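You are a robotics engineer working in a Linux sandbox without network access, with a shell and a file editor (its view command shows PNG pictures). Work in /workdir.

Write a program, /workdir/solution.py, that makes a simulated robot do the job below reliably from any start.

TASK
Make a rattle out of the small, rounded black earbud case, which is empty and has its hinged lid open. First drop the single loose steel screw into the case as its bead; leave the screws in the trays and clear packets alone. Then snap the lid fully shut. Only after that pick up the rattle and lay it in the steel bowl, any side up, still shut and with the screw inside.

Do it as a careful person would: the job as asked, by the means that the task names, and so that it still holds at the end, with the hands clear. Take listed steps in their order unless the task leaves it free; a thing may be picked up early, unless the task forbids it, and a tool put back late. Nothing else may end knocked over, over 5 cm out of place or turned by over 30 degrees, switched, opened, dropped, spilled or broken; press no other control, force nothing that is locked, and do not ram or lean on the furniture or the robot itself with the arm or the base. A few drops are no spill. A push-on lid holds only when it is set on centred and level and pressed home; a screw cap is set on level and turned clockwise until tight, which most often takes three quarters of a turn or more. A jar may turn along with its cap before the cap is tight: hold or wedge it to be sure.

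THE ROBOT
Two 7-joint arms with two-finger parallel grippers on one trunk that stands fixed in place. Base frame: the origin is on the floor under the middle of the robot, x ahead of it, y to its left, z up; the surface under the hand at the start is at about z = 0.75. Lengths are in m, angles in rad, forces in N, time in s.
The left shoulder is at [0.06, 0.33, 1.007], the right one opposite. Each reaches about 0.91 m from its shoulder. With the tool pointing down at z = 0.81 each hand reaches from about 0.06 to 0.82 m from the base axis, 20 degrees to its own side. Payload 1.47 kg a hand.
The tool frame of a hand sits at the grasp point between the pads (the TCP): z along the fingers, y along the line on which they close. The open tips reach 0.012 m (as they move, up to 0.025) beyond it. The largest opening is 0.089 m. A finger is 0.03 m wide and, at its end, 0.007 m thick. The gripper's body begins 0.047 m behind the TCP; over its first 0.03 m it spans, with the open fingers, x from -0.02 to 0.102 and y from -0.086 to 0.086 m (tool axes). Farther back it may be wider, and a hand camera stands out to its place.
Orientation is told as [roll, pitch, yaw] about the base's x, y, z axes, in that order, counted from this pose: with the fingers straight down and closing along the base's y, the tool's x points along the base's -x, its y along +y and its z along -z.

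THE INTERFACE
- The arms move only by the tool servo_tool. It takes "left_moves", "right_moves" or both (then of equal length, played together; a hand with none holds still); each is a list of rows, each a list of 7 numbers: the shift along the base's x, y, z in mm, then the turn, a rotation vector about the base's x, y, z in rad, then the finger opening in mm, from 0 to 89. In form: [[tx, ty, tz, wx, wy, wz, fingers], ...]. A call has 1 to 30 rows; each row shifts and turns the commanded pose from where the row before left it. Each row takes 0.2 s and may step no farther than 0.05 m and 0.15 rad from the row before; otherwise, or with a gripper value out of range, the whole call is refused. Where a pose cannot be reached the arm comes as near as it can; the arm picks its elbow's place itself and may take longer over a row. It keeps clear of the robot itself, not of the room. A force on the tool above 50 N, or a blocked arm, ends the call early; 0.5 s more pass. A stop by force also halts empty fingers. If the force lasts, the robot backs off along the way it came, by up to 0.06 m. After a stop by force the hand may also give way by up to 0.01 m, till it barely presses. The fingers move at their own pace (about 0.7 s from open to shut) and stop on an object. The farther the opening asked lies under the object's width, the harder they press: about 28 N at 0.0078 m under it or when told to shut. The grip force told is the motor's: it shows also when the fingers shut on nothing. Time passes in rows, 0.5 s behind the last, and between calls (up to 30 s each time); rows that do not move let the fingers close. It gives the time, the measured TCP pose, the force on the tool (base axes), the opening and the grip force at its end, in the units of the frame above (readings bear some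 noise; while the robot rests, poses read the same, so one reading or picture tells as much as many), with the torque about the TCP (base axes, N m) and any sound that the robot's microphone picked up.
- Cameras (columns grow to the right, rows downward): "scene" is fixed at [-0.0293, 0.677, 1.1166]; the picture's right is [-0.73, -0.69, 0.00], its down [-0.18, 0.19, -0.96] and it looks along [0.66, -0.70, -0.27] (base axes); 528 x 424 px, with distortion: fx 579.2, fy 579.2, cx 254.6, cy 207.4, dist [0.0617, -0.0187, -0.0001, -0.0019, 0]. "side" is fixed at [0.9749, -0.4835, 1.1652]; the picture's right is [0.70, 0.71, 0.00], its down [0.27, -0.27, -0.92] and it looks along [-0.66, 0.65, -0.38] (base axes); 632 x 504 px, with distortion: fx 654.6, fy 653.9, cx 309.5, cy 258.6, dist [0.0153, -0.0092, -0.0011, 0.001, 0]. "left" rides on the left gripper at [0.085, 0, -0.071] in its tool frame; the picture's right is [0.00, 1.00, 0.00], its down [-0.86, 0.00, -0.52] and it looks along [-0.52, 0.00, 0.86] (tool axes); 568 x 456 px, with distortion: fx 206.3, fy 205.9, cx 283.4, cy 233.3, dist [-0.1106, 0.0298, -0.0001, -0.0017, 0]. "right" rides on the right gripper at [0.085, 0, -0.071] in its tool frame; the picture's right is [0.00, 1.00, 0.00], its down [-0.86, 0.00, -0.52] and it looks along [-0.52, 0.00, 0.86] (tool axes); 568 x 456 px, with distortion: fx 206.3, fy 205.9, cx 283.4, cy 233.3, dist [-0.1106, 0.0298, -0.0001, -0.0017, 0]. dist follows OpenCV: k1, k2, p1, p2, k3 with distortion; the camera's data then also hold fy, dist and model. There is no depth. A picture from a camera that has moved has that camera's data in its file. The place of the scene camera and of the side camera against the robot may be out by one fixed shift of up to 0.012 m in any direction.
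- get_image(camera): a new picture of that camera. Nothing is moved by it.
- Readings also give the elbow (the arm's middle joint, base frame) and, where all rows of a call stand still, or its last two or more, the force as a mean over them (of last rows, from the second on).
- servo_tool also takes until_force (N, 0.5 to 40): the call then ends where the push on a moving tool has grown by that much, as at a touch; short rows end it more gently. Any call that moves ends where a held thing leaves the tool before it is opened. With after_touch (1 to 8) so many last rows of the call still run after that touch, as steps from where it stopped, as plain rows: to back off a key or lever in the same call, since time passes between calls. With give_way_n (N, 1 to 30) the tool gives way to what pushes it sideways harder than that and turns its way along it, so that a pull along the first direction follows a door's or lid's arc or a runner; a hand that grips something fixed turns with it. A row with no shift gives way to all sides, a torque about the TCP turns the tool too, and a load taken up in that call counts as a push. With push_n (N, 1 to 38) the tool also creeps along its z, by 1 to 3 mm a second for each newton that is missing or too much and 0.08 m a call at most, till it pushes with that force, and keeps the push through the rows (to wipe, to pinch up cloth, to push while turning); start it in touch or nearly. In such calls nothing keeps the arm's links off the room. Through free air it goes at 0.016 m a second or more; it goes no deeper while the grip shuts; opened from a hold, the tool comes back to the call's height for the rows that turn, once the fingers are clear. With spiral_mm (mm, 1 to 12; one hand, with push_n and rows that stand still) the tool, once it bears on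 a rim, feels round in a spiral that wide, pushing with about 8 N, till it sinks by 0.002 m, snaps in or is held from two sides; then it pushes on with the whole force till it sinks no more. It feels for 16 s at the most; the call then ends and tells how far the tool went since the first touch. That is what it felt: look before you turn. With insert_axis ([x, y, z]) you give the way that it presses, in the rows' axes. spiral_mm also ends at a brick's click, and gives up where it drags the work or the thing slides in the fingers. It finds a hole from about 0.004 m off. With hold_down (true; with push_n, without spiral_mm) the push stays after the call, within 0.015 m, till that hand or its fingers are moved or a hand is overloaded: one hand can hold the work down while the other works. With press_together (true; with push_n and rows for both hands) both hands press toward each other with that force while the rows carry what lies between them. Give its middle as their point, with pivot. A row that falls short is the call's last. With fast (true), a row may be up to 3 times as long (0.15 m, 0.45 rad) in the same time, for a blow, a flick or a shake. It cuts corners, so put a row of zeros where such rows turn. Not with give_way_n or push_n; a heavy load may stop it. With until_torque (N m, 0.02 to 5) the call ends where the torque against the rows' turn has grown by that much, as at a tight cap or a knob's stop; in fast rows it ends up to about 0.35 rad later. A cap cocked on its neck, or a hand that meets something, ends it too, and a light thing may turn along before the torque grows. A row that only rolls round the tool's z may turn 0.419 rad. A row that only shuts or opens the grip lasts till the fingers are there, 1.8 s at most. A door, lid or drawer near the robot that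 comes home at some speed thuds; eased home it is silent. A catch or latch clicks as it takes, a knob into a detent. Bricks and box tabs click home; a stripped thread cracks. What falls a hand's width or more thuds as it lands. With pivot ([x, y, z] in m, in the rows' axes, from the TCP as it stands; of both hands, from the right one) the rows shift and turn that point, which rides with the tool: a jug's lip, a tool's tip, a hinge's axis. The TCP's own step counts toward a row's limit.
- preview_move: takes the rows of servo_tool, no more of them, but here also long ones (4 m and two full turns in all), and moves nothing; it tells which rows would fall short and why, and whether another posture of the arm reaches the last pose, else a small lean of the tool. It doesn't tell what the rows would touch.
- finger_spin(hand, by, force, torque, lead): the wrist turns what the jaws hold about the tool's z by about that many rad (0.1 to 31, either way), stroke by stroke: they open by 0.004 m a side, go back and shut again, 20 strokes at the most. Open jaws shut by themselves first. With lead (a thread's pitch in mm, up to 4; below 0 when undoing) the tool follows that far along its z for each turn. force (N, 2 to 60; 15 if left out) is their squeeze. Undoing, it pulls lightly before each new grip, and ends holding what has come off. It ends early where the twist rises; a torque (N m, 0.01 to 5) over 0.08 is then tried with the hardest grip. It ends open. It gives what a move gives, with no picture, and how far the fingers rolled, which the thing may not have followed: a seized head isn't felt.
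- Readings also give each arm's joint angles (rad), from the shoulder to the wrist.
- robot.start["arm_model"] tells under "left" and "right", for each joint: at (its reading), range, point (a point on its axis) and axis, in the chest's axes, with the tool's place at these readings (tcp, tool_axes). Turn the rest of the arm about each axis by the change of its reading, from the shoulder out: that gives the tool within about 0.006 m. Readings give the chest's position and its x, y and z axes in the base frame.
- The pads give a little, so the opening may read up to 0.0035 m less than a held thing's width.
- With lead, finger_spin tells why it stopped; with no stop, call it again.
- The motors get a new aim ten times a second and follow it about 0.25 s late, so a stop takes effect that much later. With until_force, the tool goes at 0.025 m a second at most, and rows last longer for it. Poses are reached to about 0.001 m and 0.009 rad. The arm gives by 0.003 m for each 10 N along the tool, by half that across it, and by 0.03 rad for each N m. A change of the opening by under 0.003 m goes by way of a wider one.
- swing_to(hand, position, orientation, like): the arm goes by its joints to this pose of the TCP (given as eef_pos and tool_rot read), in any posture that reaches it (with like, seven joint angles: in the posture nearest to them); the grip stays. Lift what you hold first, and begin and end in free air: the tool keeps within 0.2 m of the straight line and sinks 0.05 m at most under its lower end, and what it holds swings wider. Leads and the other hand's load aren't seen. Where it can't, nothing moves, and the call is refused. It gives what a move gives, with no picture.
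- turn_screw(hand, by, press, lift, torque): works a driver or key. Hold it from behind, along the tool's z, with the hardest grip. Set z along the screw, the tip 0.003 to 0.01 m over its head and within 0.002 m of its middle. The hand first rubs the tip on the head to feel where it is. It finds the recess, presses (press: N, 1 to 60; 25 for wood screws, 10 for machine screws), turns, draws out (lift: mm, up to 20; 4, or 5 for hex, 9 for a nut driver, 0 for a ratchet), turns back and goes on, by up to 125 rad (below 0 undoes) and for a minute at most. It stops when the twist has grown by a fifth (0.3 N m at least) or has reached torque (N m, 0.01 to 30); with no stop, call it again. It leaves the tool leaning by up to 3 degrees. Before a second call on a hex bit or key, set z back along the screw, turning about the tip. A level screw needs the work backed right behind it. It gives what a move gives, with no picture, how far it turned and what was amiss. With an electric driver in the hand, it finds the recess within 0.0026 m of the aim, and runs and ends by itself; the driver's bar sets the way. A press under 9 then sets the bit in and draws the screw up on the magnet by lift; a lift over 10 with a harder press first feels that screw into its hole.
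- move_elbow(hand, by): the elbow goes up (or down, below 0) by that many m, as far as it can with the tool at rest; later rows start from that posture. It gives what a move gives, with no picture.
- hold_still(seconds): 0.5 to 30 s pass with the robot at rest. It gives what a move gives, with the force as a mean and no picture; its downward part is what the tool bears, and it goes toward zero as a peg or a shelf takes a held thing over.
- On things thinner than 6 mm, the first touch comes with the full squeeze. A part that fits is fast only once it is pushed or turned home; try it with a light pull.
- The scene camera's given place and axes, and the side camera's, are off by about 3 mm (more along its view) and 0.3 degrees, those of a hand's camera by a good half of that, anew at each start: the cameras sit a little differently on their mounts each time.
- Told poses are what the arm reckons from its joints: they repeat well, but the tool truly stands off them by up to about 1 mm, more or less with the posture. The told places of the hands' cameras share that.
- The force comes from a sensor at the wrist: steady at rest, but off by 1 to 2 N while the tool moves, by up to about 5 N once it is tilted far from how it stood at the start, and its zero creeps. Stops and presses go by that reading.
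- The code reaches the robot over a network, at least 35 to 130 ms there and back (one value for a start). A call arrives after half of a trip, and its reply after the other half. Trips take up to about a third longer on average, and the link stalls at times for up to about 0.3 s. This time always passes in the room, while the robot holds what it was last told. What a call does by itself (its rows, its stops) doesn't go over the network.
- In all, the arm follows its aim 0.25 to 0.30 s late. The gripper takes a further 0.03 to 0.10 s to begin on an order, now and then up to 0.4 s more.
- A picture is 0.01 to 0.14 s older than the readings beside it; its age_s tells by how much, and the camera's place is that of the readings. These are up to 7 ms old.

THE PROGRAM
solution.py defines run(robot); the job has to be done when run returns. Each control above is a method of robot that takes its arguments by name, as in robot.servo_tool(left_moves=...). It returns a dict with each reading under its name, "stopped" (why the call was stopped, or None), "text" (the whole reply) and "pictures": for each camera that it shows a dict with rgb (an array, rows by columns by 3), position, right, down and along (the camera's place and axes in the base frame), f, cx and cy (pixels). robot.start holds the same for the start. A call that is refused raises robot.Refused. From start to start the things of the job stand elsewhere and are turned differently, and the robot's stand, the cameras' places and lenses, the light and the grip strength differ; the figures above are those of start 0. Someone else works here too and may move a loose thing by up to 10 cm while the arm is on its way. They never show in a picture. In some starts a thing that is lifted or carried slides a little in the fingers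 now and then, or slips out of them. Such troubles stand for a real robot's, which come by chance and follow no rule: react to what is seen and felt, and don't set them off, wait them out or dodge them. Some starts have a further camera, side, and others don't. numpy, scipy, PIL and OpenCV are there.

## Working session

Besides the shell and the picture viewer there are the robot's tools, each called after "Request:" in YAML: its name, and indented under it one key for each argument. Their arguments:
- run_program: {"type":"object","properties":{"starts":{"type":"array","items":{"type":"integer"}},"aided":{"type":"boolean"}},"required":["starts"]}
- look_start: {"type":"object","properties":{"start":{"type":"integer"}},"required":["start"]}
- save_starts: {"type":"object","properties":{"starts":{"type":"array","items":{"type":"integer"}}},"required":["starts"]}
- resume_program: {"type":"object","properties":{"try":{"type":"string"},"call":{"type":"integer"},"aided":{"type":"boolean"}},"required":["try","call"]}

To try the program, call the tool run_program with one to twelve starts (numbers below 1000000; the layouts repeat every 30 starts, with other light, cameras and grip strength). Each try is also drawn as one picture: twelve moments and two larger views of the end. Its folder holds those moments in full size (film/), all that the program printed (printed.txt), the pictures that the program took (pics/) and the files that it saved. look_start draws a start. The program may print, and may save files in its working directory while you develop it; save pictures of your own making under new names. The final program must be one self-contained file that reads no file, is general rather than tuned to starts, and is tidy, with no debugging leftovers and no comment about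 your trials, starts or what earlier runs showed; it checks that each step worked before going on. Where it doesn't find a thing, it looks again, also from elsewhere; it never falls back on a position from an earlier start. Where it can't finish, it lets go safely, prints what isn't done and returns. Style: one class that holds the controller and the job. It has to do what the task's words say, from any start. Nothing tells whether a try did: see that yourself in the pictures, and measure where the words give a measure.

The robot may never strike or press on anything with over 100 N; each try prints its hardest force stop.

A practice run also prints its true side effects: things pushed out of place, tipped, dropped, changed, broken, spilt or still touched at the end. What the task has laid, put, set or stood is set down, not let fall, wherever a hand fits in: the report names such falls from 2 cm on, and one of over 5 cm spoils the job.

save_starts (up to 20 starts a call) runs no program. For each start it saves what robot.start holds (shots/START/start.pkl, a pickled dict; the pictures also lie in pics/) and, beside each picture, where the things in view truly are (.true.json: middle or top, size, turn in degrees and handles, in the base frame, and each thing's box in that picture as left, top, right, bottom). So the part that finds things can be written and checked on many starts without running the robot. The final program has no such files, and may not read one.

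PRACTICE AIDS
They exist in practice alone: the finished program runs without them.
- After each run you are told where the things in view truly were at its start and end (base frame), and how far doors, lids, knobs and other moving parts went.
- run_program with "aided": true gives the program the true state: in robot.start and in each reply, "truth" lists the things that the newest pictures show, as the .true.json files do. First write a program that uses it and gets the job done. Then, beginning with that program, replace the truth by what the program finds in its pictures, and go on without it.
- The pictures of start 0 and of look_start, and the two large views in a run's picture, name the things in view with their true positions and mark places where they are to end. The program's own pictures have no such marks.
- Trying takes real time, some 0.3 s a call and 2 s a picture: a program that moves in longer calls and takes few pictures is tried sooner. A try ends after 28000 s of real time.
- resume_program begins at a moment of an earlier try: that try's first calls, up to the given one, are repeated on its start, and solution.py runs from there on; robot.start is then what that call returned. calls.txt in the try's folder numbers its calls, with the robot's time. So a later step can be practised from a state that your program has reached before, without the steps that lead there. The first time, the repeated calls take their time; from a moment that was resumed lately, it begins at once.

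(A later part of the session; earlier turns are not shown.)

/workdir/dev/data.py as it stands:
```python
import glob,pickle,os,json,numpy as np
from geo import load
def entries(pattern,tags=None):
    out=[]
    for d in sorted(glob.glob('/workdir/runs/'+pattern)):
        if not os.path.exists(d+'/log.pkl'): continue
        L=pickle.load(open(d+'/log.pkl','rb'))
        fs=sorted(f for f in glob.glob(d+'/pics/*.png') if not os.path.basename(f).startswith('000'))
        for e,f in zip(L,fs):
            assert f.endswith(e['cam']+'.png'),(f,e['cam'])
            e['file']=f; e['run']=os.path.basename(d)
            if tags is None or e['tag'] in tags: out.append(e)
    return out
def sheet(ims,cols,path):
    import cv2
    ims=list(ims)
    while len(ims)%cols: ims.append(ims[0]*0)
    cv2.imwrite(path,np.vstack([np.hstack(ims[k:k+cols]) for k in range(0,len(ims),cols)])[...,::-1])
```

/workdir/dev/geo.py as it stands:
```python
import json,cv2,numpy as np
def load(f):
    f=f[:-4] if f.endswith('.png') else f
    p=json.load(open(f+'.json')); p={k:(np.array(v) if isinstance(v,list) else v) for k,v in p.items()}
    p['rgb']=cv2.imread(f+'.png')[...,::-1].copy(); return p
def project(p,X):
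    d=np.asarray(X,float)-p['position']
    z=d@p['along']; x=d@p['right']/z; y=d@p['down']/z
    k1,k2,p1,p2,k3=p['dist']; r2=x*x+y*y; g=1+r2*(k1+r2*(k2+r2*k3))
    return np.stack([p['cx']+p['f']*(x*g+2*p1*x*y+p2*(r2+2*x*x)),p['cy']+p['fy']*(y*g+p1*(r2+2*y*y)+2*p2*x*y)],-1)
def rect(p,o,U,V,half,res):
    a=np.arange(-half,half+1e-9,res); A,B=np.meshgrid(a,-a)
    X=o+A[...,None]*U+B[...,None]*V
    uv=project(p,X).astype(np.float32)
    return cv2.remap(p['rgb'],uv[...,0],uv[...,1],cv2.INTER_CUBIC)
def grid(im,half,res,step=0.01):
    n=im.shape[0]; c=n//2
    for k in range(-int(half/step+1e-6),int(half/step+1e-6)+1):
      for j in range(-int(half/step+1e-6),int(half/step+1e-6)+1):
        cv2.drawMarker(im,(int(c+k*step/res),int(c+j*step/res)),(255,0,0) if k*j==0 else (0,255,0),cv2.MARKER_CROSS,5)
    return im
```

Request:
run_program:
  starts: [9020,9051,9082,9113,9144,9175,9206,9237,9268,9299]

```text
start 9020: the program ran to its end; ended at 141 s after 76 calls; force stops 0; side effects: none; picture: runs/039_start9020/film.png
truly, at the start (base frame, m): screw middle [0.574, 0.039, 0.752], turned 132.0 degrees; earbud case middle [0.599, -0.117, 0.76], turned -42.0 degrees; earbud case lid middle [0.62, -0.094, 0.789], turned to 100.0 degrees (shut 0.0, open 100.0); steel bowl middle [0.495, 0.221, 0.773], turned 4.0 degrees; blanking plate middle [0.654, 0.024, 0.768], turned 180.0 degrees; blanking plate middle [0.718, 0.035, 0.782], turned -97.0 degrees; blanking plate middle [0.703, 0.027, 0.766], turned 37.0 degrees; blanking plate middle [0.706, 0.0, 0.765], turned -180.0 degrees; blanking plate middle [0.742, 0.039, 0.764], turned -97.0 degrees; green bottle cap middle [0.691, -0.038, 0.762], turned -90.0 degrees; clear wrapper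 middle [0.734, 0.425, 0.754], its own corners [[0.763, 0.368, 0.752], [0.78, 0.467, 0.752], [0.71, 0.483, 0.755], [0.685, 0.386, 0.752]], 98% lying open; piano switch rocker middle [0.829, 0.223, 0.771], turned to 0.0 degrees (shut 0.0, open 10.0); wrapped screw packet middle [0.816, 0.274, 0.757], its own corners [[0.834, 0.258, 0.757], [0.825, 0.296, 0.756], [0.797, 0.289, 0.757], [0.807, 0.251, 0.757]], 100% lying open; clear switch sleeve middle [0.824, 0.242, 0.761], its own corners [[0.86, 0.191, 0.762], [0.828, 0.306, 0.759], [0.789, 0.296, 0.759], [0.819, 0.179, 0.762]], 83% lying open; fennel sachet middle [0.705, -0.039, 0.754], its own corners [[0.664, -0.004, 0.754], [0.664, -0.074, 0.754], [0.745, -0.074, 0.754], [0.745, -0.004, 0.754]], 100% lying open; wrapped piano switch middle [0.829, 0.223, 0.761], turned 105.0 degrees
truly, at the end (base frame, m): earbud case middle [0.497, 0.22, 0.764], turned 93.0 degrees; earbud case lid middle [0.497, 0.22, 0.778], turned to -0.0 degrees (shut 0.0, open 100.0); steel bowl middle [0.495, 0.221, 0.773], turned 4.0 degrees; jute sacking middle [0.723, -0.344, 0.76], its own corners [[0.52, -0.113, 0.753], [0.619, -0.646, 0.752], [0.949, -0.586, 0.754], [0.846, -0.077, 0.754]], 70% lying open; clear wrapper middle [0.734, 0.425, 0.754], its own corners [[0.763, 0.368, 0.752], [0.78, 0.467, 0.752], [0.71, 0.483, 0.755], [0.685, 0.386, 0.752]], 98% lying open
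truly, parts that move: earbud case lid turns from 0 (shut) to 100 (open) degrees: 100 at the start, -0 to 100 on the way, -0 at the end; piano switch rocker turns from 0 (shut) to 10 (open) degrees: 0 at the start, 0 to 0 on the way, 0 at the end
The rattle lies shut in the bowl.

start 9051: the program ran to its end; ended at 137 s after 82 calls; force stops 0; side effects: none; picture: runs/039_start9051/film.png
truly, at the start (base frame, m): screw middle [0.391, -0.136, 0.752], turned 41.0 degrees; earbud case middle [0.499, -0.117, 0.76], turned -42.0 degrees; earbud case lid middle [0.52, -0.094, 0.789], turned to 100.0 degrees (shut 0.0, open 100.0); steel bowl middle [0.424, 0.299, 0.773], turned 180.0 degrees; blanking plate middle [0.554, 0.024, 0.768], turned 180.0 degrees; blanking plate middle [0.618, 0.035, 0.782], turned -97.0 degrees; black phone middle [0.599, -0.149, 0.759], turned -71.0 degrees; blanking plate middle [0.603, 0.027, 0.766], turned 37.0 degrees; blanking plate middle [0.606, 0.0, 0.765], turned -180.0 degrees; green bottle cap middle [0.591, -0.038, 0.762], turned -90.0 degrees; blanking plate middle [0.642, 0.039, 0.764], turned -97.0 degrees; fennel sachet middle [0.605, -0.039, 0.754], its own corners [[0.564, -0.004, 0.754], [0.564, -0.074, 0.754], [0.645, -0.074, 0.754], [0.645, -0.004, 0.754]], 100% lying open; jute sacking middle [0.624, -0.344, 0.76], its own corners [[0.422, -0.115, 0.753], [0.519, -0.646, 0.752], [0.849, -0.586, 0.754], [0.746, -0.077, 0.754]], 70% lying open; blanking plate middle [0.676, 0.011, 0.774], turned 152.0 degrees; socket insert middle [0.671, 0.022, 0.76], turned 7.0 degrees; small oil bottle middle [0.703, -0.104, 0.765], turned 111.0 degrees
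truly, at the end (base frame, m): screw middle [0.39, 0.351, 0.765], turned 175.0 degrees; earbud case middle [0.387, 0.358, 0.764], turned 96.0 degrees; earbud case lid middle [0.387, 0.358, 0.778], turned to -0.0 degrees (shut 0.0, open 100.0); steel bowl middle [0.386, 0.356, 0.773], turned 178.0 degrees; jute sacking middle [0.623, -0.344, 0.76], its own corners [[0.42, -0.113, 0.753], [0.519, -0.646, 0.752], [0.849, -0.586, 0.754], [0.746, -0.077, 0.754]], 70% lying open; clear wrapper middle [0.634, 0.425, 0.754], its own corners [[0.663, 0.368, 0.752], [0.68, 0.467, 0.752], [0.61, 0.483, 0.755], [0.585, 0.386, 0.752]], 98% lying open; green card scrap middle [0.61, 0.534, 0.753], its own corners [[0.581, 0.55, 0.753], [0.616, 0.501, 0.753], [0.639, 0.518, 0.752], [0.604, 0.566, 0.754]], 100% lying open; black phone middle [0.6, -0.15, 0.759], turned -70.0 degrees
truly, parts that move: earbud case lid turns from 0 (shut) to 100 (open) degrees: 100 at the start, -0 to 100 on the way, -0 at the end; piano switch rocker turns from 0 (shut) to 10 (open) degrees: 0 at the start, 0 to 0 on the way, 0 at the end
The rattle lies shut in the bowl.

start 9082: the program ran to its end; ended at 137 s after 74 calls; force stops 0; side effects: none; picture: runs/039_start9082/film.png
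truly, at the start (base frame, m): screw middle [0.561, 0.021, 0.752], turned 179.0 degrees; earbud case middle [0.599, -0.117, 0.76], turned -42.0 degrees; earbud case lid middle [0.62, -0.094, 0.789], turned to 100.0 degrees (shut 0.0, open 100.0); steel bowl middle [0.479, 0.311, 0.773], turned 64.0 degrees; black phone middle [0.699, -0.149, 0.759], turned -71.0 degrees; jute sacking middle [0.724, -0.344, 0.76], its own corners [[0.522, -0.115, 0.753], [0.619, -0.646, 0.752], [0.949, -0.586, 0.754], [0.846, -0.077, 0.754]], 70% lying open; green bottle cap middle [0.691, -0.038, 0.762], turned -90.0 degrees; fennel sachet middle [0.705, -0.039, 0.754], its own corners [[0.664, -0.004, 0.754], [0.664, -0.074, 0.754], [0.745, -0.074, 0.754], [0.745, -0.004, 0.754]], 100% lying open; blanking plate middle [0.654, 0.024, 0.768], turned 180.0 degrees; blanking plate middle [0.706, 0.0, 0.765], turned -180.0 degrees; small oil bottle middle [0.803, -0.104, 0.765], turned 111.0 degrees
truly, at the end (base frame, m): screw middle [0.485, 0.302, 0.765], turned -172.0 degrees; earbud case middle [0.479, 0.312, 0.764], turned 99.0 degrees; earbud case lid middle [0.48, 0.312, 0.778], turned to -0.0 degrees (shut 0.0, open 100.0); steel bowl middle [0.479, 0.311, 0.773], turned 64.0 degrees; jute sacking middle [0.723, -0.344, 0.76], its own corners [[0.52, -0.113, 0.753], [0.619, -0.646, 0.752], [0.949, -0.586, 0.754], [0.846, -0.077, 0.754]], 70% lying open; clear wrapper middle [0.734, 0.425, 0.754], its own corners [[0.763, 0.368, 0.752], [0.78, 0.467, 0.752], [0.71, 0.483, 0.755], [0.685, 0.386, 0.752]], 98% lying open
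truly, parts that move: earbud case lid turns from 0 (shut) to 100 (open) degrees: 100 at the start, -0 to 100 on the way, -0 at the end; piano switch rocker turns from 0 (shut) to 10 (open) degrees: 0 at the start, 0 to 0 on the way, 0 at the end
The rattle lies shut in the bowl.

start 9113: the program ran to its end; ended at 133 s after 74 calls; force stops 0; side effects: none; picture: runs/039_start9113/film.png
truly, at the start (base frame, m): screw middle [0.364, 0.206, 0.752], turned 84.0 degrees; earbud case middle [0.499, -0.067, 0.76], turned -42.0 degrees; earbud case lid middle [0.52, -0.044, 0.789], turned to 100.0 degrees (shut 0.0, open 100.0); steel bowl middle [0.509, 0.224, 0.773], turned -22.0 degrees; blanking plate middle [0.554, 0.074, 0.768], turned 180.0 degrees; blanking plate middle [0.618, 0.085, 0.782], turned -97.0 degrees; blanking plate middle [0.603, 0.077, 0.766], turned 37.0 degrees; blanking plate middle [0.642, 0.089, 0.764], turned -97.0 degrees; blanking plate middle [0.606, 0.05, 0.765], turned -180.0 degrees; piano switch rocker middle [0.729, 0.273, 0.771], turned to 0.0 degrees (shut 0.0, open 10.0); clear switch sleeve middle [0.724, 0.292, 0.761], its own corners [[0.76, 0.241, 0.762], [0.728, 0.356, 0.759], [0.689, 0.346, 0.759], [0.719, 0.229, 0.762]], 83% lying open; wrapped piano switch middle [0.729, 0.273, 0.761], turned 105.0 degrees; wrapped screw packet middle [0.716, 0.324, 0.757], its own corners [[0.734, 0.308, 0.757], [0.725, 0.346, 0.756], [0.697, 0.339, 0.757], [0.707, 0.302, 0.757]], 100% lying open; green bottle cap middle [0.591, 0.012, 0.762], turned -90.0 degrees; blanking plate middle [0.676, 0.061, 0.774], turned 152.0 degrees; socket insert middle [0.671, 0.072, 0.76], turned 7.0 degrees
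truly, at the end (base frame, m): screw middle [0.509, 0.215, 0.765], turned 133.0 degrees; earbud case middle [0.51, 0.224, 0.764], turned 61.0 degrees; earbud case lid middle [0.511, 0.223, 0.778], turned to -0.0 degrees (shut 0.0, open 100.0); steel bowl middle [0.509, 0.224, 0.773], turned -22.0 degrees; clear wrapper middle [0.634, 0.475, 0.754], its own corners [[0.663, 0.418, 0.752], [0.68, 0.517, 0.752], [0.61, 0.533, 0.755], [0.585, 0.436, 0.752]], 98% lying open; jute sacking middle [0.624, -0.294, 0.76], its own corners [[0.421, -0.062, 0.753], [0.519, -0.596, 0.752], [0.849, -0.536, 0.754], [0.746, -0.027, 0.754]], 70% lying open; green card scrap middle [0.61, 0.584, 0.753], its own corners [[0.581, 0.6, 0.753], [0.616, 0.551, 0.753], [0.639, 0.568, 0.752], [0.604, 0.616, 0.754]], 100% lying open
truly, parts that move: earbud case lid turns from 0 (shut) to 100 (open) degrees: 100 at the start, -0 to 100 on the way, -0 at the end; piano switch rocker turns from 0 (shut) to 10 (open) degrees: 0 at the start, 0 to 0 on the way, 0 at the end
The rattle lies shut in the bowl.

start 9144: the program ran to its end; ended at 127 s after 74 calls; force stops 0; side effects: none; picture: runs/039_start9144/film.png
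truly, at the start (base frame, m): screw middle [0.409, 0.035, 0.752], turned -110.0 degrees; earbud case middle [0.499, -0.117, 0.76], turned -42.0 degrees; earbud case lid middle [0.52, -0.094, 0.789], turned to 100.0 degrees (shut 0.0, open 100.0); steel bowl middle [0.412, 0.298, 0.773], turned -179.0 degrees; blanking plate middle [0.554, 0.024, 0.768], turned 180.0 degrees; blanking plate middle [0.618, 0.035, 0.782], turned -97.0 degrees; blanking plate middle [0.603, 0.027, 0.766], turned 37.0 degrees; blanking plate middle [0.606, 0.0, 0.765], turned -180.0 degrees; blanking plate middle [0.642, 0.039, 0.764], turned -97.0 degrees; green bottle cap middle [0.591, -0.038, 0.762], turned -90.0 degrees; blanking plate middle [0.676, 0.011, 0.774], turned 152.0 degrees; fennel sachet middle [0.605, -0.039, 0.754], its own corners [[0.564, -0.004, 0.754], [0.564, -0.074, 0.754], [0.645, -0.074, 0.754], [0.645, -0.004, 0.754]], 100% lying open; socket insert middle [0.671, 0.022, 0.76], turned 7.0 degrees; black phone middle [0.599, -0.149, 0.759], turned -71.0 degrees; piano switch rocker middle [0.729, 0.223, 0.771], turned to 0.0 degrees (shut 0.0, open 10.0); wrapped piano switch middle [0.729, 0.223, 0.761], turned 105.0 degrees
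truly, at the end (base frame, m): screw middle [0.41, 0.29, 0.765], turned -3.0 degrees; earbud case middle [0.411, 0.3, 0.764], turned 88.0 degrees; earbud case lid middle [0.412, 0.3, 0.778], turned to -0.0 degrees (shut 0.0, open 100.0); steel bowl middle [0.412, 0.298, 0.773], turned -179.0 degrees; jute sacking middle [0.623, -0.344, 0.76], its own corners [[0.42, -0.113, 0.753], [0.519, -0.646, 0.752], [0.849, -0.586, 0.754], [0.746, -0.077, 0.754]], 70% lying open; black phone middle [0.601, -0.15, 0.759], turned -70.0 degrees
truly, parts that move: earbud case lid turns from 0 (shut) to 100 (open) degrees: 100 at the start, -0 to 100 on the way, -0 at the end; piano switch rocker turns from 0 (shut) to 10 (open) degrees: 0 at the start, 0 to 0 on the way, 0 at the end
The rattle lies shut in the bowl.

start 9175: the program ran to its end; ended at 139 s after 76 calls; force stops 0; side effects: none; picture: runs/039_start9175/film.png
truly, at the start (base frame, m): screw middle [0.4, 0.044, 0.752], turned -52.0 degrees; earbud case middle [0.549, -0.117, 0.76], turned -42.0 degrees; earbud case lid middle [0.57, -0.094, 0.789], turned to 100.0 degrees (shut 0.0, open 100.0); steel bowl middle [0.458, 0.249, 0.773], turned 10.0 degrees; blanking plate middle [0.604, 0.024, 0.768], turned 180.0 degrees; blanking plate middle [0.668, 0.035, 0.782], turned -97.0 degrees; blanking plate middle [0.653, 0.027, 0.766], turned 37.0 degrees; blanking plate middle [0.656, 0.0, 0.765], turned -180.0 degrees; green bottle cap middle [0.641, -0.038, 0.762], turned -90.0 degrees; black phone middle [0.649, -0.149, 0.759], turned -71.0 degrees; fennel sachet middle [0.655, -0.039, 0.754], its own corners [[0.614, -0.004, 0.754], [0.614, -0.074, 0.754], [0.695, -0.074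, 0.754], [0.695, -0.004, 0.754]], 100% lying open; blanking plate middle [0.692, 0.039, 0.764], turned -97.0 degrees; jute sacking middle [0.674, -0.344, 0.76], its own corners [[0.472, -0.115, 0.753], [0.569, -0.646, 0.752], [0.899, -0.586, 0.754], [0.796, -0.077, 0.754]], 70% lying open
truly, at the end (base frame, m): screw middle [0.456, 0.238, 0.765], turned -1.0 degrees; earbud case middle [0.459, 0.249, 0.764], turned 89.0 degrees; earbud case lid middle [0.46, 0.249, 0.778], turned to -0.0 degrees (shut 0.0, open 100.0); steel bowl middle [0.458, 0.249, 0.773], turned 10.0 degrees; jute sacking middle [0.673, -0.344, 0.76], its own corners [[0.471, -0.113, 0.753], [0.569, -0.646, 0.752], [0.899, -0.586, 0.754], [0.796, -0.077, 0.754]], 70% lying open; green card scrap middle [0.66, 0.534, 0.753], its own corners [[0.631, 0.55, 0.753], [0.666, 0.501, 0.753], [0.689, 0.518, 0.752], [0.654, 0.566, 0.754]], 100% lying open; clear wrapper middle [0.684, 0.425, 0.754], its own corners [[0.713, 0.368, 0.752], [0.73, 0.467, 0.752], [0.66, 0.483, 0.755], [0.635, 0.386, 0.752]], 98% lying open
truly, parts that move: earbud case lid turns from 0 (shut) to 100 (open) degrees: 100 at the start, -0 to 100 on the way, -0 at the end; piano switch rocker turns from 0 (shut) to 10 (open) degrees: 0 at the start, 0 to 0 on the way, 0 at the end
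The rattle lies shut in the bowl.

start 9206: the program ran to its end; ended at 131 s after 74 calls; force stops 0; side effects: none; picture: runs/039_start9206/film.png
truly, at the start (base frame, m): screw middle [0.54, -0.033, 0.752], turned 125.0 degrees; earbud case middle [0.599, -0.117, 0.76], turned -42.0 degrees; earbud case lid middle [0.62, -0.094, 0.789], turned to 100.0 degrees (shut 0.0, open 100.0); steel bowl middle [0.598, 0.29, 0.773], turned -110.0 degrees; blanking plate middle [0.654, 0.024, 0.768], turned 180.0 degrees; black phone middle [0.699, -0.149, 0.759], turned -71.0 degrees; blanking plate middle [0.718, 0.035, 0.782], turned -97.0 degrees; green bottle cap middle [0.691, -0.038, 0.762], turned -90.0 degrees; blanking plate middle [0.703, 0.027, 0.766], turned 37.0 degrees; jute sacking middle [0.724, -0.344, 0.76], its own corners [[0.522, -0.115, 0.753], [0.619, -0.646, 0.752], [0.949, -0.586, 0.754], [0.846, -0.077, 0.754]], 70% lying open; blanking plate middle [0.706, 0.0, 0.765], turned -180.0 degrees; fennel sachet middle [0.705, -0.039, 0.754], its own corners [[0.664, -0.004, 0.754], [0.664, -0.074, 0.754], [0.745, -0.074, 0.754], [0.745, -0.004, 0.754]], 100% lying open; blanking plate middle [0.742, 0.039, 0.764], turned -97.0 degrees
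truly, at the end (base frame, m): screw middle [0.597, 0.277, 0.765], turned 153.0 degrees; earbud case middle [0.598, 0.289, 0.764], turned 73.0 degrees; earbud case lid middle [0.598, 0.288, 0.778], turned to -0.0 degrees (shut 0.0, open 100.0); steel bowl middle [0.598, 0.29, 0.773], turned -110.0 degrees; jute sacking middle [0.723, -0.344, 0.76], its own corners [[0.52, -0.113, 0.753], [0.619, -0.646, 0.752], [0.949, -0.586, 0.754], [0.846, -0.077, 0.754]], 70% lying open; green card scrap middle [0.71, 0.534, 0.753], its own corners [[0.681, 0.55, 0.753], [0.716, 0.501, 0.753], [0.739, 0.518, 0.752], [0.704, 0.566, 0.754]], 100% lying open; clear wrapper middle [0.734, 0.425, 0.754], its own corners [[0.763, 0.368, 0.752], [0.78, 0.467, 0.752], [0.71, 0.483, 0.755], [0.685, 0.386, 0.752]], 98% lying open
truly, parts that move: earbud case lid turns from 0 (shut) to 100 (open) degrees: 100 at the start, -0 to 100 on the way, -0 at the end; piano switch rocker turns from 0 (shut) to 10 (open) degrees: 0 at the start, 0 to 0 on the way, 0 at the end
The rattle lies shut in the bowl.

start 9237: the program ran to its end; ended at 132 s after 70 calls; force stops 0; side effects: none; picture: runs/039_start9237/film.png
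truly, at the start (base frame, m): screw middle [0.587, 0.026, 0.752], turned 3.0 degrees; earbud case middle [0.549, -0.067, 0.76], turned -42.0 degrees; earbud case lid middle [0.57, -0.044, 0.789], turned to 100.0 degrees (shut 0.0, open 100.0); steel bowl middle [0.449, 0.124, 0.773], turned 129.0 degrees; blanking plate middle [0.604, 0.074, 0.768], turned 180.0 degrees; black phone middle [0.649, -0.099, 0.759], turned -71.0 degrees; blanking plate middle [0.668, 0.085, 0.782], turned -97.0 degrees; blanking plate middle [0.653, 0.077, 0.766], turned 37.0 degrees; jute sacking middle [0.674, -0.294, 0.76], its own corners [[0.472, -0.065, 0.753], [0.569, -0.596, 0.752], [0.899, -0.536, 0.754], [0.796, -0.027, 0.754]], 70% lying open; green bottle cap middle [0.641, 0.012, 0.762], turned -90.0 degrees; blanking plate middle [0.656, 0.05, 0.765], turned -180.0 degrees; fennel sachet middle [0.655, 0.011, 0.754], its own corners [[0.614, 0.046, 0.754], [0.614, -0.024, 0.754], [0.695, -0.024, 0.754], [0.695, 0.046, 0.754]], 100% lying open; blanking plate middle [0.692, 0.089, 0.764], turned -97.0 degrees; blanking plate middle [0.726, 0.061, 0.774], turned 152.0 degrees; socket insert middle [0.721, 0.072, 0.76], turned 7.0 degrees; small oil bottle middle [0.753, -0.054, 0.765], turned 111.0 degrees
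truly, at the end (base frame, m): screw middle [0.449, 0.118, 0.765], turned 5.0 degrees; earbud case middle [0.449, 0.124, 0.764], turned 104.0 degrees; earbud case lid middle [0.449, 0.124, 0.778], turned to -0.0 degrees (shut 0.0, open 100.0); steel bowl middle [0.449, 0.124, 0.773], turned 129.0 degrees; clear wrapper middle [0.684, 0.475, 0.754], its own corners [[0.713, 0.418, 0.752], [0.73, 0.517, 0.752], [0.66, 0.533, 0.755], [0.635, 0.436, 0.752]], 98% lying open; jute sacking middle [0.673, -0.294, 0.76], its own corners [[0.47, -0.063, 0.753], [0.569, -0.596, 0.752], [0.899, -0.536, 0.754], [0.796, -0.027, 0.754]], 70% lying open; green card scrap middle [0.66, 0.584, 0.753], its own corners [[0.631, 0.6, 0.753], [0.666, 0.551, 0.753], [0.689, 0.568, 0.752], [0.654, 0.616, 0.754]], 100% lying open
truly, parts that move: earbud case lid turns from 0 (shut) to 100 (open) degrees: 100 at the start, -0 to 100 on the way, -0 at the end; piano switch rocker turns from 0 (shut) to 10 (open) degrees: 0 at the start, 0 to 0 on the way, 0 at the end
The rattle lies shut in the bowl.

start 9268: the program ran to its end; ended at 135 s after 76 calls; force stops 0; side effects: none; picture: runs/039_start9268/film.png
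truly, at the start (base frame, m): screw middle [0.522, 0.189, 0.752], turned 36.0 degrees; earbud case middle [0.499, -0.117, 0.76], turned -42.0 degrees; earbud case lid middle [0.52, -0.094, 0.789], turned to 100.0 degrees (shut 0.0, open 100.0); steel bowl middle [0.506, 0.3, 0.773], turned -99.0 degrees; blanking plate middle [0.554, 0.024, 0.768], turned 180.0 degrees; blanking plate middle [0.618, 0.035, 0.782], turned -97.0 degrees; blanking plate middle [0.603, 0.027, 0.766], turned 37.0 degrees; blanking plate middle [0.642, 0.039, 0.764], turned -97.0 degrees; black phone middle [0.599, -0.149, 0.759], turned -71.0 degrees; blanking plate middle [0.606, 0.0, 0.765], turned -180.0 degrees; piano switch rocker middle [0.729, 0.223, 0.771], turned to 0.0 degrees (shut 0.0, open 10.0); clear switch sleeve middle [0.724, 0.242, 0.761], its own corners [[0.76, 0.191, 0.762], [0.728, 0.306, 0.759], [0.689, 0.296, 0.759], [0.719, 0.179, 0.762]], 83% lying open; packed screw middle [0.712, 0.274, 0.755], turned -76.0 degrees; wrapped piano switch middle [0.729, 0.223, 0.761], turned 105.0 degrees; wrapped screw packet middle [0.716, 0.274, 0.757], its own corners [[0.734, 0.258, 0.757], [0.725, 0.296, 0.756], [0.697, 0.289, 0.757], [0.707, 0.252, 0.757]], 100% lying open; green bottle cap middle [0.591, -0.038, 0.762], turned -90.0 degrees
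truly, at the end (base frame, m): screw middle [0.508, 0.291, 0.765], turned 159.0 degrees; earbud case middle [0.507, 0.302, 0.764], turned 75.0 degrees; earbud case lid middle [0.508, 0.302, 0.779], turned to 0.0 degrees (shut 0.0, open 100.0); steel bowl middle [0.506, 0.3, 0.773], turned -99.0 degrees; jute sacking middle [0.624, -0.344, 0.76], its own corners [[0.421, -0.113, 0.753], [0.519, -0.646, 0.752], [0.849, -0.586, 0.754], [0.746, -0.077, 0.754]], 70% lying open; clear wrapper middle [0.634, 0.425, 0.754], its own corners [[0.663, 0.368, 0.752], [0.68, 0.467, 0.752], [0.61, 0.483, 0.755], [0.585, 0.386, 0.752]], 98% lying open; green card scrap middle [0.61, 0.534, 0.753], its own corners [[0.581, 0.55, 0.753], [0.616, 0.501, 0.753], [0.639, 0.518, 0.752], [0.604, 0.566, 0.754]], 100% lying open; black phone middle [0.6, -0.15, 0.759], turned -70.0 degrees
truly, parts that move: earbud case lid turns from 0 (shut) to 100 (open) degrees: 100 at the start, -0 to 100 on the way, 0 at the end; piano switch rocker turns from 0 (shut) to 10 (open) degrees: 0 at the start, 0 to 0 on the way, 0 at the end; piano switch rocker turns from 0 (shut) to 10 (open) degrees: 0 at the start, 0 to 0 on the way, 0 at the end; piano switch rocker turns from 0 (shut) to 10 (open) degrees: 0 at the start, 0 to 0 on the way, 0 at the end
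The rattle lies shut in the bowl.

start 9299: the program ran to its end; ended at 118 s after 70 calls; force stops 0; side effects: none; picture: runs/039_start9299/film.png
truly, at the start (base frame, m): screw middle [0.467, 0.059, 0.752], turned -114.0 degrees; earbud case middle [0.499, -0.166, 0.76], turned -42.0 degrees; earbud case lid middle [0.52, -0.144, 0.789], turned to 100.0 degrees (shut 0.0, open 100.0); steel bowl middle [0.498, 0.156, 0.773], turned 17.0 degrees; jute sacking middle [0.624, -0.394, 0.76], its own corners [[0.422, -0.165, 0.753], [0.519, -0.696, 0.752], [0.849, -0.636, 0.754], [0.746, -0.126, 0.754]], 70% lying open; black phone middle [0.599, -0.199, 0.759], turned -71.0 degrees; small oil bottle middle [0.703, -0.153, 0.765], turned 111.0 degrees; green bottle cap middle [0.591, -0.088, 0.762], turned -90.0 degrees; blanking plate middle [0.554, -0.026, 0.768], turned 180.0 degrees; fennel sachet middle [0.605, -0.089, 0.754], its own corners [[0.564, -0.054, 0.754], [0.564, -0.124, 0.754], [0.645, -0.124, 0.754], [0.645, -0.054, 0.754]], 100% lying open; oil bottle cap middle [0.724, -0.145, 0.766], turned 111.0 degrees; blanking plate middle [0.618, -0.015, 0.782], turned -97.0 degrees; blanking plate middle [0.606, -0.05, 0.765], turned -180.0 degrees; blanking plate middle [0.603, -0.023, 0.766], turned 37.0 degrees; pink string middle [0.722, -0.109, 0.754]; blanking plate middle [0.676, -0.039, 0.774], turned 152.0 degrees
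truly, at the end (base frame, m): screw middle [0.493, 0.148, 0.765], turned -28.0 degrees; earbud case middle [0.498, 0.157, 0.764], turned 64.0 degrees; earbud case lid middle [0.499, 0.157, 0.778], turned to -0.0 degrees (shut 0.0, open 100.0); steel bowl middle [0.498, 0.156, 0.773], turned 17.0 degrees; green card scrap middle [0.61, 0.484, 0.753], its own corners [[0.581, 0.5, 0.753], [0.616, 0.452, 0.753], [0.639, 0.468, 0.752], [0.604, 0.516, 0.754]], 100% lying open; jute sacking middle [0.624, -0.394, 0.76], its own corners [[0.42, -0.162, 0.753], [0.519, -0.696, 0.752], [0.849, -0.636, 0.754], [0.746, -0.126, 0.754]], 70% lying open; clear wrapper middle [0.634, 0.375, 0.754], its own corners [[0.663, 0.318, 0.752], [0.68, 0.417, 0.752], [0.61, 0.433, 0.755], [0.585, 0.337, 0.752]], 98% lying open; black phone middle [0.6, -0.2, 0.759], turned -70.0 degrees; clear wrapper middle [0.698, 0.561, 0.755], its own corners [[0.652, 0.536, 0.752], [0.726, 0.518, 0.764], [0.745, 0.582, 0.752], [0.667, 0.605, 0.754]], 95% lying open
truly, parts that move: earbud case lid turns from 0 (shut) to 100 (open) degrees: 100 at the start, -0 to 100 on the way, -0 at the end; piano switch rocker turns from 0 (shut) to 10 (open) degrees: 0 at the start, 0 to 0 on the way, 0 at the end
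The rattle lies shut in the bowl.
```

```bash
cd /workdir && cmp final.py solution.py && echo same && cat dev/inside.py && python dev/inside.py '039_*'; for d in runs/038_* runs/039_*; do echo "$d: $(tr '\n' '|' < $d/printed.txt)"; done; ls runs/039_start9020 runs/039_start9020/pics
```

```text
same
import sys,glob; sys.path[:0]=['/workdir','/workdir/dev']
import numpy as np, types, cv2
from geo import load
from data import sheet
import final
R=types.SimpleNamespace(start={'left_finger_gap':0,'right_finger_gap':0})
J=final.RattleJob(R); J.screw_inside=True
ims=[]
for d in sorted(glob.glob('runs/'+sys.argv[1])):
    fs=[f for f in sorted(glob.glob(d+'/pics/*.png')) if '000_' not in f]
    seen=[]
    for f in fs[4:]:
        p=load(f); s=J.sighting('case',p,p['position'][:2])
        if s: seen.append(s)
    op=[s for s in seen if s.open]; sh=[s for s in seen if not s.open]
    col=[]
    for s in (op[0],op[-1],sh[0],sh[-1]):
        v=J.top_view(s.picture,s.xy,0.767,(0.036,0.03),0.0004,s.turn)[0]
        col.append(np.uint8(np.clip((np.exp(v)-20)/255,0,1)**0.7*255)[::-1].copy())
    cv2.putText(col[0],d.split('start')[-1],(2,14),0,0.5,(255,255,0),1)
    ims.append(np.vstack(col))
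sheet(ims,min(len(ims),10),'dev/inside.png')
runs/038_start5020: The rattle lies shut in the bowl.|
runs/038_start5051: The rattle lies shut in the bowl.|
runs/038_start5082: The rattle lies shut in the bowl.|
runs/038_start5113: The rattle lies shut in the bowl.|
runs/038_start5144: The rattle lies shut in the bowl.|
runs/038_start5175: The rattle lies shut in the bowl.|
runs/038_start5206: The rattle lies shut in the bowl.|
runs/038_start5237: The rattle lies shut in the bowl.|
runs/038_start5268: The rattle lies shut in the bowl.|
runs/038_start5299: The rattle lies shut in the bowl.|
runs/039_start9020: The rattle lies shut in the bowl.|
runs/039_start9051: The rattle lies shut in the bowl.|
runs/039_start9082: The rattle lies shut in the bowl.|
runs/039_start9113: The rattle lies shut in the bowl.|
runs/039_start9144: The rattle lies shut in the bowl.|
runs/039_start9175: The rattle lies shut in the bowl.|
runs/039_start9206: The rattle lies shut in the bowl.|
runs/039_start9237: The rattle lies shut in the bowl.|
runs/039_start9268: The rattle lies shut in the bowl.|
runs/039_start9299: The rattle lies shut in the bowl.|
runs/039_start9020:
calls.txt
film
film.png
pics
printed.txt
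solution.py

runs/039_start9020/pics:
000_left.json
000_left.png
000_right.json
000_right.png
000_scene.json
000_scene.png
000_side.json
000_side.png
007_left.json
007_left.png
010_left.json
010_left.png
015_right.json
015_right.png
017_right.json
017_right.png
020_right.json
020_right.png
022_right.json
022_right.png
025_right.json
025_right.png
036_right.json
036_right.png
044_right.json
044_right.png
047_right.json
047_right.png
049_right.json
049_right.png
061_right.json
061_right.png
063_right.json
063_right.png
066_right.json
066_right.png
071_left.json
071_left.png
073_left.json
073_left.png
084_left.json
084_left.png
092_left.json
092_left.png
```

```bash
cd /workdir && sed -n 1,400p solution.py
```

```text
"""Makes a rattle: drops the loose screw into the earbud case, shuts its lid and lays it in the bowl.

Things are found with the hand cameras. Pictures are resampled into top views, in which the outlines
of the case and the bowl and the bright bar of the screw are matched. Every step begins with a fresh
look from straight above, which also checks the step before it.

Lengths are in m and angles in rad, except where a name or a docstring says mm. The case's own axes
are u, along its hinge, and v, toward its hinge. The fingers always point straight down.
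"""
import math
from types import SimpleNamespace

import cv2
import numpy as np
from scipy import ndimage
from scipy.spatial.transform import Rotation

# Heights.
TABLE = 0.75
CASE_TOP = TABLE + 0.017
SHUT_TOP = CASE_TOP + 0.010
OPEN_LID_TOP = CASE_TOP + 0.042
BOWL_RIM = TABLE + 0.046
CARRY_HEIGHT = TABLE + 0.105
SURVEY_HEIGHT = TABLE + 0.18
PARK_HEIGHT = TABLE + 0.25

# The robot.
SIDE = {"left": 1, "right": -1}
SHOULDER = {hand: np.array([0.06, 0.33 * side]) for hand, side in SIDE.items()}
PARK = {hand: np.array([0.36, 0.42 * side]) for hand, side in SIDE.items()}
REACH = 0.71
EASY_REACH = 0.66
FINGERTIP = 0.025
CAMERA_OFFSET = 0.085
MAX_ROWS = 30

# The wells of the case, from its middle.
WELL_U = 0.0108
WELLS_HALF = np.array([0.0200, 0.0140])

# The bowl, to the middle of its rim.
BOWL_RADIUS = 0.0585

# The two holds on the screw: the turn of the fingers' width against it, and the openings in mm with
# which they come, hold and let go. By its ends it is held more surely, but the hand needs more room.
# After a miss they take turns.
BY_ENDS = SimpleNamespace(turn=math.pi / 2, wide=27, tight=15, loose=21.5)
BY_SIDES = SimpleNamespace(turn=0.0, wide=20, tight=0, loose=13)

# The scores from which a match is worth a close look, and from which a close look is believed.
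LIKELY = {"case": 0.40, "bowl": 0.35, "screw": 2.5}
SURE = {"case": 0.62, "bowl": 0.42, "screw": 5.0}

# What is added to a picture's values before their logarithm is taken, against the grain in the dark.
BLACK_LEVEL = 20

# Where the cameras look from to see the whole bench, and from where they look again, lower down.
SURVEY_SPOTS = [(0.47, 0.17), (0.63, 0.17), (0.63, -0.15), (0.47, -0.15)]
SECOND_SPOTS = [(x, y) for y in (-0.36, -0.18, 0.0, 0.18, 0.36) for x in (0.40, 0.53, 0.66)]

MAX_STEPS = 16


class RattleJob:
    """The arm controller, the vision and the steps of the job."""

    def __init__(self, robot):
        self.robot = robot
        self.reading = robot.start
        self.hand = None
        self.opening_mm = {hand: robot.start[hand + "_finger_gap"] * 1000 for hand in SIDE}
        self.camera_error = {}
        self.place = {}
        self.overviews = []
        self.empty_case = None
        self.holds = [BY_ENDS, BY_SIDES]
        self.screw_missed = False
        self.screw_inside = False
        self.lid_home = False
        self.in_bowl = False

        body = self.outline(-27.5, 27, 20, 8, 19)
        wells = [self.outline(-18.7, -3, 12.7, 2, 2), self.outline(3, 18.7, 12.7, 2, 2)]
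        lid_edge = self.edge_points([(-18, 35.3), (18, 35.3)])
        self.case_wall = body[:, 0]
        self.open_shape = [(CASE_TOP, np.vstack([body, *wells])), (OPEN_LID_TOP, lid_edge)]
        lying = [(CASE_TOP + 0.002, self.outline(-28, 28, 21, 8, 20))]
        self.shut_shapes = [lying, [(TABLE + 0.030, self.side_outline(27.5))], [(TABLE + 0.040, self.side_outline(21))]]
        rim = BOWL_RADIUS * 1000
        self.bowl_shape = [(BOWL_RIM, self.outline(-rim, rim, rim, rim, rim))]

    # ------------------------------------------------------------------ the job

    def run(self):
        try:
            self.prepare_arms()
            self.survey()
            self.work()
        except (RuntimeError, self.robot.Refused) as trouble:
            print(f"Stopped: {trouble}.")
        try:
            self.clear_hands()
        except (RuntimeError, self.robot.Refused) as trouble:
            print(f"The hands could not be cleared: {trouble}.")
        steps = {"the screw is not in the case": self.screw_inside,
                 "the lid is not shut": self.lid_home,
                 "the rattle is not in the bowl": self.in_bowl}
        undone = [text for text, done in steps.items() if not done]
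        print(f"Not done: {'; '.join(undone)}." if undone else "The rattle lies shut in the bowl.")

    def work(self):
        """Looks at the case and takes the step that its state calls for, until the job is done."""
        for _ in range(MAX_STEPS):
            case = self.find("case")
            if case.open and self.lid_home:
                self.screw_inside = self.lid_home = False
            if not self.screw_inside:
                self.load_screw(case)
            elif not self.lid_home:
                self.shut_lid(case)
            elif self.lies_in_bowl(case):
                self.in_bowl = True
                return
            else:
                self.carry_rattle()
        raise RuntimeError("too many steps had to be repeated")

    def load_screw(self, case):
        """Unless the screw is seen inside, takes it from the bench or the rim and drops it into a well."""
        if not case.open:
            raise RuntimeError("the case is shut without the screw")
        screw = self.screw_on_case(case)
        if screw is None:
            self.empty_case = case
            screw = self.find_for_trip("screw", case.xy)
        elif screw.inside:
            self.screw_inside = True
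            return
        way_out = self.way_out(screw, case)
        self.screw_missed = False
        if way_out is not None:
            self.drag_screw(screw, way_out)
            return
        relay = self.relay_spot(screw.xy, case.xy)
        hold = self.hold_for(screw, case)
        self.pinch(screw.xy, screw.ground, screw.turn + hold.turn, hold.wide, hold.tight)
        self.rise()
        if not self.holding():
            self.note_miss(screw)
        elif relay is not None:
            self.put_down("screw", relay)
        else:
            self.drop_screw(hold)

    def note_miss(self, screw):
        """Changes the hold, and looks whether a nearby bowl has come into the fingers' way."""
        print("The screw did not come up with the fingers.")
        self.screw_missed = True
        self.holds.reverse()
        if abs(self.from_bowl(screw.xy)) < 0.2:
            self.find("bowl")

    def way_out(self, screw, case):
        """The direction away from what keeps the fingers from the screw; None if nothing does."""
        if screw.ground != TABLE:
            return None
        from_wall = min(complex(*(screw.xy - case.xy)) - self.case_wall * np.exp(1j * case.turn), key=abs)
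        for away, room in ((from_wall, 0.026), (self.from_bowl(screw.xy), BOWL_RADIUS + 0.035)):
            if abs(away) < room:
                return float(np.angle(away))
        if not self.screw_missed:
            return None
        view = self.top_view(screw.picture, screw.xy, TABLE, 0.028, 0.001)[0]
        y, x = np.mgrid[-28:29, -28:29]
        ring = (np.hypot(x, y) > 11) & (np.hypot(x, y) < 28)
        odd = ring & (np.linalg.norm(view - np.median(view[ring], 0), axis=2) > 0.6)
        return math.atan2(-y[odd].sum(), -x[odd].sum()) if odd.sum() > 0.03 * ring.sum() else None

    def from_bowl(self, xy):
        """The way from where the bowl was last seen to a spot, as a complex number."""
        return complex(*(xy - self.place.get("bowl", math.inf)))

    def drag_screw(self, screw, direction):
        """Takes the screw with the edge of the fingers and draws it out to where they fit round it."""
        start = screw.xy + 0.011 * self.heading(direction)
        self.pinch(start, TABLE, direction, BY_ENDS.wide, 0)
        self.move(start + 0.025 * self.heading(direction), self.position()[2] + 0.004, step=0.005, until_force=4)
        self.let_go("screw", BY_ENDS.wide)

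    def hold_for(self, screw, case):
        """The hold whose turn it is, unless the other one keeps the knuckles better off the lid and the bowl."""
        obstacles = [(case.xy + 0.030 * self.heading(case.turn + math.pi / 2), 0.025)]
        if "bowl" in self.place:
            obstacles.append((self.place["bowl"], 0.055))

        def room(hold):
            knuckle = 0.030 * self.heading(screw.turn + hold.turn + math.pi / 2)
            return min(np.linalg.norm(screw.xy + side * knuckle - xy) - radius
                       for side in (-1, 1) for xy, radius in obstacles)

        first, other = self.holds
        return first if room(first) > min(0.012, room(other)) else other

    def pinch(self, xy, ground, axis, wide_mm, tight_mm):
        """Sets the fingertips on the ground, their width along an axis, and closes them there."""
        self.move(xy, CARRY_HEIGHT, self.yaw_along(xy, axis), wide_mm)
        self.move(xy, BOWL_RIM + FINGERTIP + 0.010)
        touched = self.touch_down(xy, ground + FINGERTIP, force=2)
        self.move(xy, touched - 0.0015)
        self.grip(tight_mm)

    def drop_screw(self, hold):
        """Lets the screw go just over the well at the case's flat end, a little off from the lid."""
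        case = self.find_in_passing("case")
        if case is not None and case.open and self.reaches(self.hand, case.xy):
            self.empty_case = case
            well = case.xy - WELL_U * self.heading(case.turn) - 0.0025 * self.heading(case.turn + math.pi / 2)
            self.move(well, CARRY_HEIGHT, self.yaw_along(well, case.turn + math.pi / 2 + hold.turn))
            if self.holding():
                self.move(well, CASE_TOP + FINGERTIP + 0.020)
                self.move(well, CASE_TOP + FINGERTIP + 0.006, step=0.004, until_force=2)
                self.let_go("screw", hold.loose)
                return
        self.abandon_carry("screw")

    def shut_lid(self, case):
        """Sweeps the lid over from behind with shut fingers, then feels that it lies flat."""
        v = self.heading(case.turn + math.pi / 2)
        level = CASE_TOP + FINGERTIP
        behind = case.xy + 0.055 * v
        self.move(behind, CARRY_HEIGHT, self.yaw_along(case.xy, case.turn), opening_mm=0)
        self.move(behind, level + 0.030, step=0.005, until_force=3)
        for ahead, height in ((0.010, 0.030), (0.002, 0.028), (-0.002, 0.020)):
            self.move(case.xy + ahead * v, level + height, step=0.005)
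        touched = self.touch_down(case.xy - 0.002 * v, SHUT_TOP + FINGERTIP, force=2.5)
        self.lid_home = abs(touched - SHUT_TOP - FINGERTIP) < 0.005
        self.rise()

    def carry_rattle(self):
        """Takes the shut case across its width and lays it on the bottom of the bowl."""
        bowl = self.find("bowl")
        case = self.find_for_trip("case", bowl.xy)
        if case.open:
            return
        relay = self.relay_spot(case.xy, bowl.xy)
        if not self.pick_case(case):
            print("The case did not come up with the fingers.")
        elif relay is not None:
            self.put_down("case", relay)
        else:
            self.lay_in_bowl()

    def pick_case(self, case):
        middle = case.xy - 0.002 * self.heading(case.turn)
        height = TABLE + FINGERTIP + 0.004
        self.move(middle, CARRY_HEIGHT, self.yaw_along(middle, case.turn), opening_mm=66)
        self.move(middle, height + 0.035)
        if not self.move(middle, height, step=0.005, until_force=4):
            if self.position()[2] > height + 0.013:
                self.rise()
                return False
            self.move(middle, self.position()[2] + 0.002)
        self.grip(0)
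        self.rise()
        return self.holding()

    def lay_in_bowl(self):
        """Sets the case down in the bowl; if it bears on something higher up, lifts it and looks again."""
        for _ in range(3):
            bowl = self.find_in_passing("bowl")
            if bowl is None or not self.reaches(self.hand, bowl.xy):
                break
            self.move(bowl.xy, CARRY_HEIGHT)
            if not self.holding():
                break
            self.move(bowl.xy, BOWL_RIM + FINGERTIP + 0.015)
            touched = self.touch_down(bowl.xy, TABLE + FINGERTIP + 0.010, force=2.5)
            if touched < TABLE + FINGERTIP + 0.030 or not self.holding():
                self.let_go("case")
                return
            self.rise()
        self.abandon_carry("case")

    def lies_in_bowl(self, case):
        bowls = self.detect("bowl", case.picture, case.xy, 0.035)
        return bool(bowls) and bowls[0].score > SURE["bowl"]

    def put_down(self, thing, xy):
        """Sets what the hand holds down on the bench."""
        self.move(xy, CARRY_HEIGHT)
        if self.holding():
            self.touch_down(xy, TABLE + FINGERTIP, force=2)
        self.let_go(thing)

    def let_go(self, thing, opening_mm=None):
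        self.place[thing] = self.position()[:2]
        self.grip(self.gap() * 1000 + 8 if opening_mm is None else opening_mm)
        self.rise()

    def abandon_carry(self, thing):
        """Notes where the thing slipped out; if it is still held, sets it down where it came from."""
        if self.holding():
            self.put_down(thing, self.place[thing])
        else:
            print(f"The {thing} slipped out of the fingers.")
            self.place[thing] = self.position()[:2]

    def relay_spot(self, start, goal):
        """None if the hand reaches the goal; else the barest spot by the way that both hands reach."""
        if self.reaches(self.hand, goal):
            return None
        spots = [xy - (nearer, 0) for xy in np.linspace(start, goal, 30) for nearer in (0, 0.04, 0.08)]
        spots = [xy for xy in spots if all(self.reaches(hand, xy, REACH - 0.02) for hand in SIDE)]
        if not spots:
            raise RuntimeError("the things lie too far apart to be reached")
        picture = self.look(np.mean(spots, 0), height=SURVEY_HEIGHT)
        self.move(self.position()[:2], CARRY_HEIGHT)
        return min(spots, key=lambda xy: self.clutter([picture], xy))

    def waypoint(self, start, goal):
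        """The spot by way of which a load passes over the barest bench, where it can harm nothing."""
        way = goal - start
        spots = [start + ahead * way + aside * np.array([-way[1], way[0]])
                 for ahead in (0, 0.2, 0.4, 0.6) for aside in np.linspace(-0.3, 0.3, 7)]
        spots = [xy for xy in spots if self.reaches(self.hand, xy) and np.linalg.norm(xy - goal) > CAMERA_OFFSET]

        def exposure(via):
            return sum(np.linalg.norm(via - end) * self.clutter(self.overviews, via + share * (end - via))
                       for end in (start, goal) for share in (0.1, 0.3, 0.5, 0.7, 0.9))

        return min(spots, key=exposure, default=start)

    # ---------------------------------------------------------------- searching

    def survey(self):
        """Looks over the whole bench and keeps the likeliest place of each thing."""
        best = dict(LIKELY)
        for spot in map(np.array, SURVEY_SPOTS):
            self.use(self.nearer_hand(spot))
            picture = self.look(spot, height=SURVEY_HEIGHT)
            self.overviews.append(picture)
            for thing in best:
                for guess in self.guesses(thing, picture, spot)[:1]:
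                    if guess.score > best[thing]:
                        best[thing], self.place[thing] = guess.score, guess.xy

    def find(self, thing):
        """Sights a thing from straight above: at its last place, else around that, else anywhere."""
        views = [(spot, SURVEY_HEIGHT) for spot in SURVEY_SPOTS]
        again = [(spot, CARRY_HEIGHT + 0.02) for spot in SECOND_SPOTS]
        if thing in self.place:
            last = self.place[thing]
            found = self.examine(thing, last)
            if found:
                return found
            for group in (views, again):
                group.sort(key=lambda view: np.linalg.norm(view[0] - last))
            views.insert(0, (last, SURVEY_HEIGHT - 0.02))
        for group in (views, again):
            tried = []
            for spot, height in group:
                if not self.use_hand_at(spot):
                    continue
                for guess in self.guesses(thing, self.look(spot, height=height), spot):
                    if all(np.linalg.norm(guess.xy - xy) > 0.015 for xy in tried):
                        tried.append(guess.xy)
                        found = self.examine(thing, guess.xy)
                        if found:
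                            return found
        raise RuntimeError(f"the {thing} was not found")

    def find_for_trip(self, thing, goal):
        """Sights a thing with the hand that is best placed to take it to the goal."""
        found = self.find(thing)
        able = [hand for hand in SIDE if self.reaches(hand, found.xy)]
        if not able:
            raise RuntimeError(f"the {thing} is out of reach")
        stretch = {hand: max(np.linalg.norm(xy - SHOULDER[hand]) for xy in (found.xy, goal)) for hand in able}
        best = min(able, key=stretch.get)
        if best != self.hand and stretch.get(self.hand, math.inf) > EASY_REACH:
            self.use(best)
            found = self.find(thing)
        return found

    def find_in_passing(self, thing):
        """Sights the goal of a carry on the way to it; None if it is gone or the load is lost."""
        last = self.place[thing]
        self.move(self.waypoint(self.position()[:2], last), CARRY_HEIGHT)
        if not self.holding():
            return None
        x, y = self.position()[:2] - last
        yaw = self.yaw_near(last, math.atan2(y, x))
        for spot in (last + 0.07 * back * self.heading(yaw) for back in (0, -1, 1)):
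            for _ in range(4):
                picture = self.look(spot, yaw)
                if not self.holding():
                    return None
                found = self.sighting(thing, picture, spot)
                if found and np.linalg.norm(found.xy - spot) < 0.006:
```

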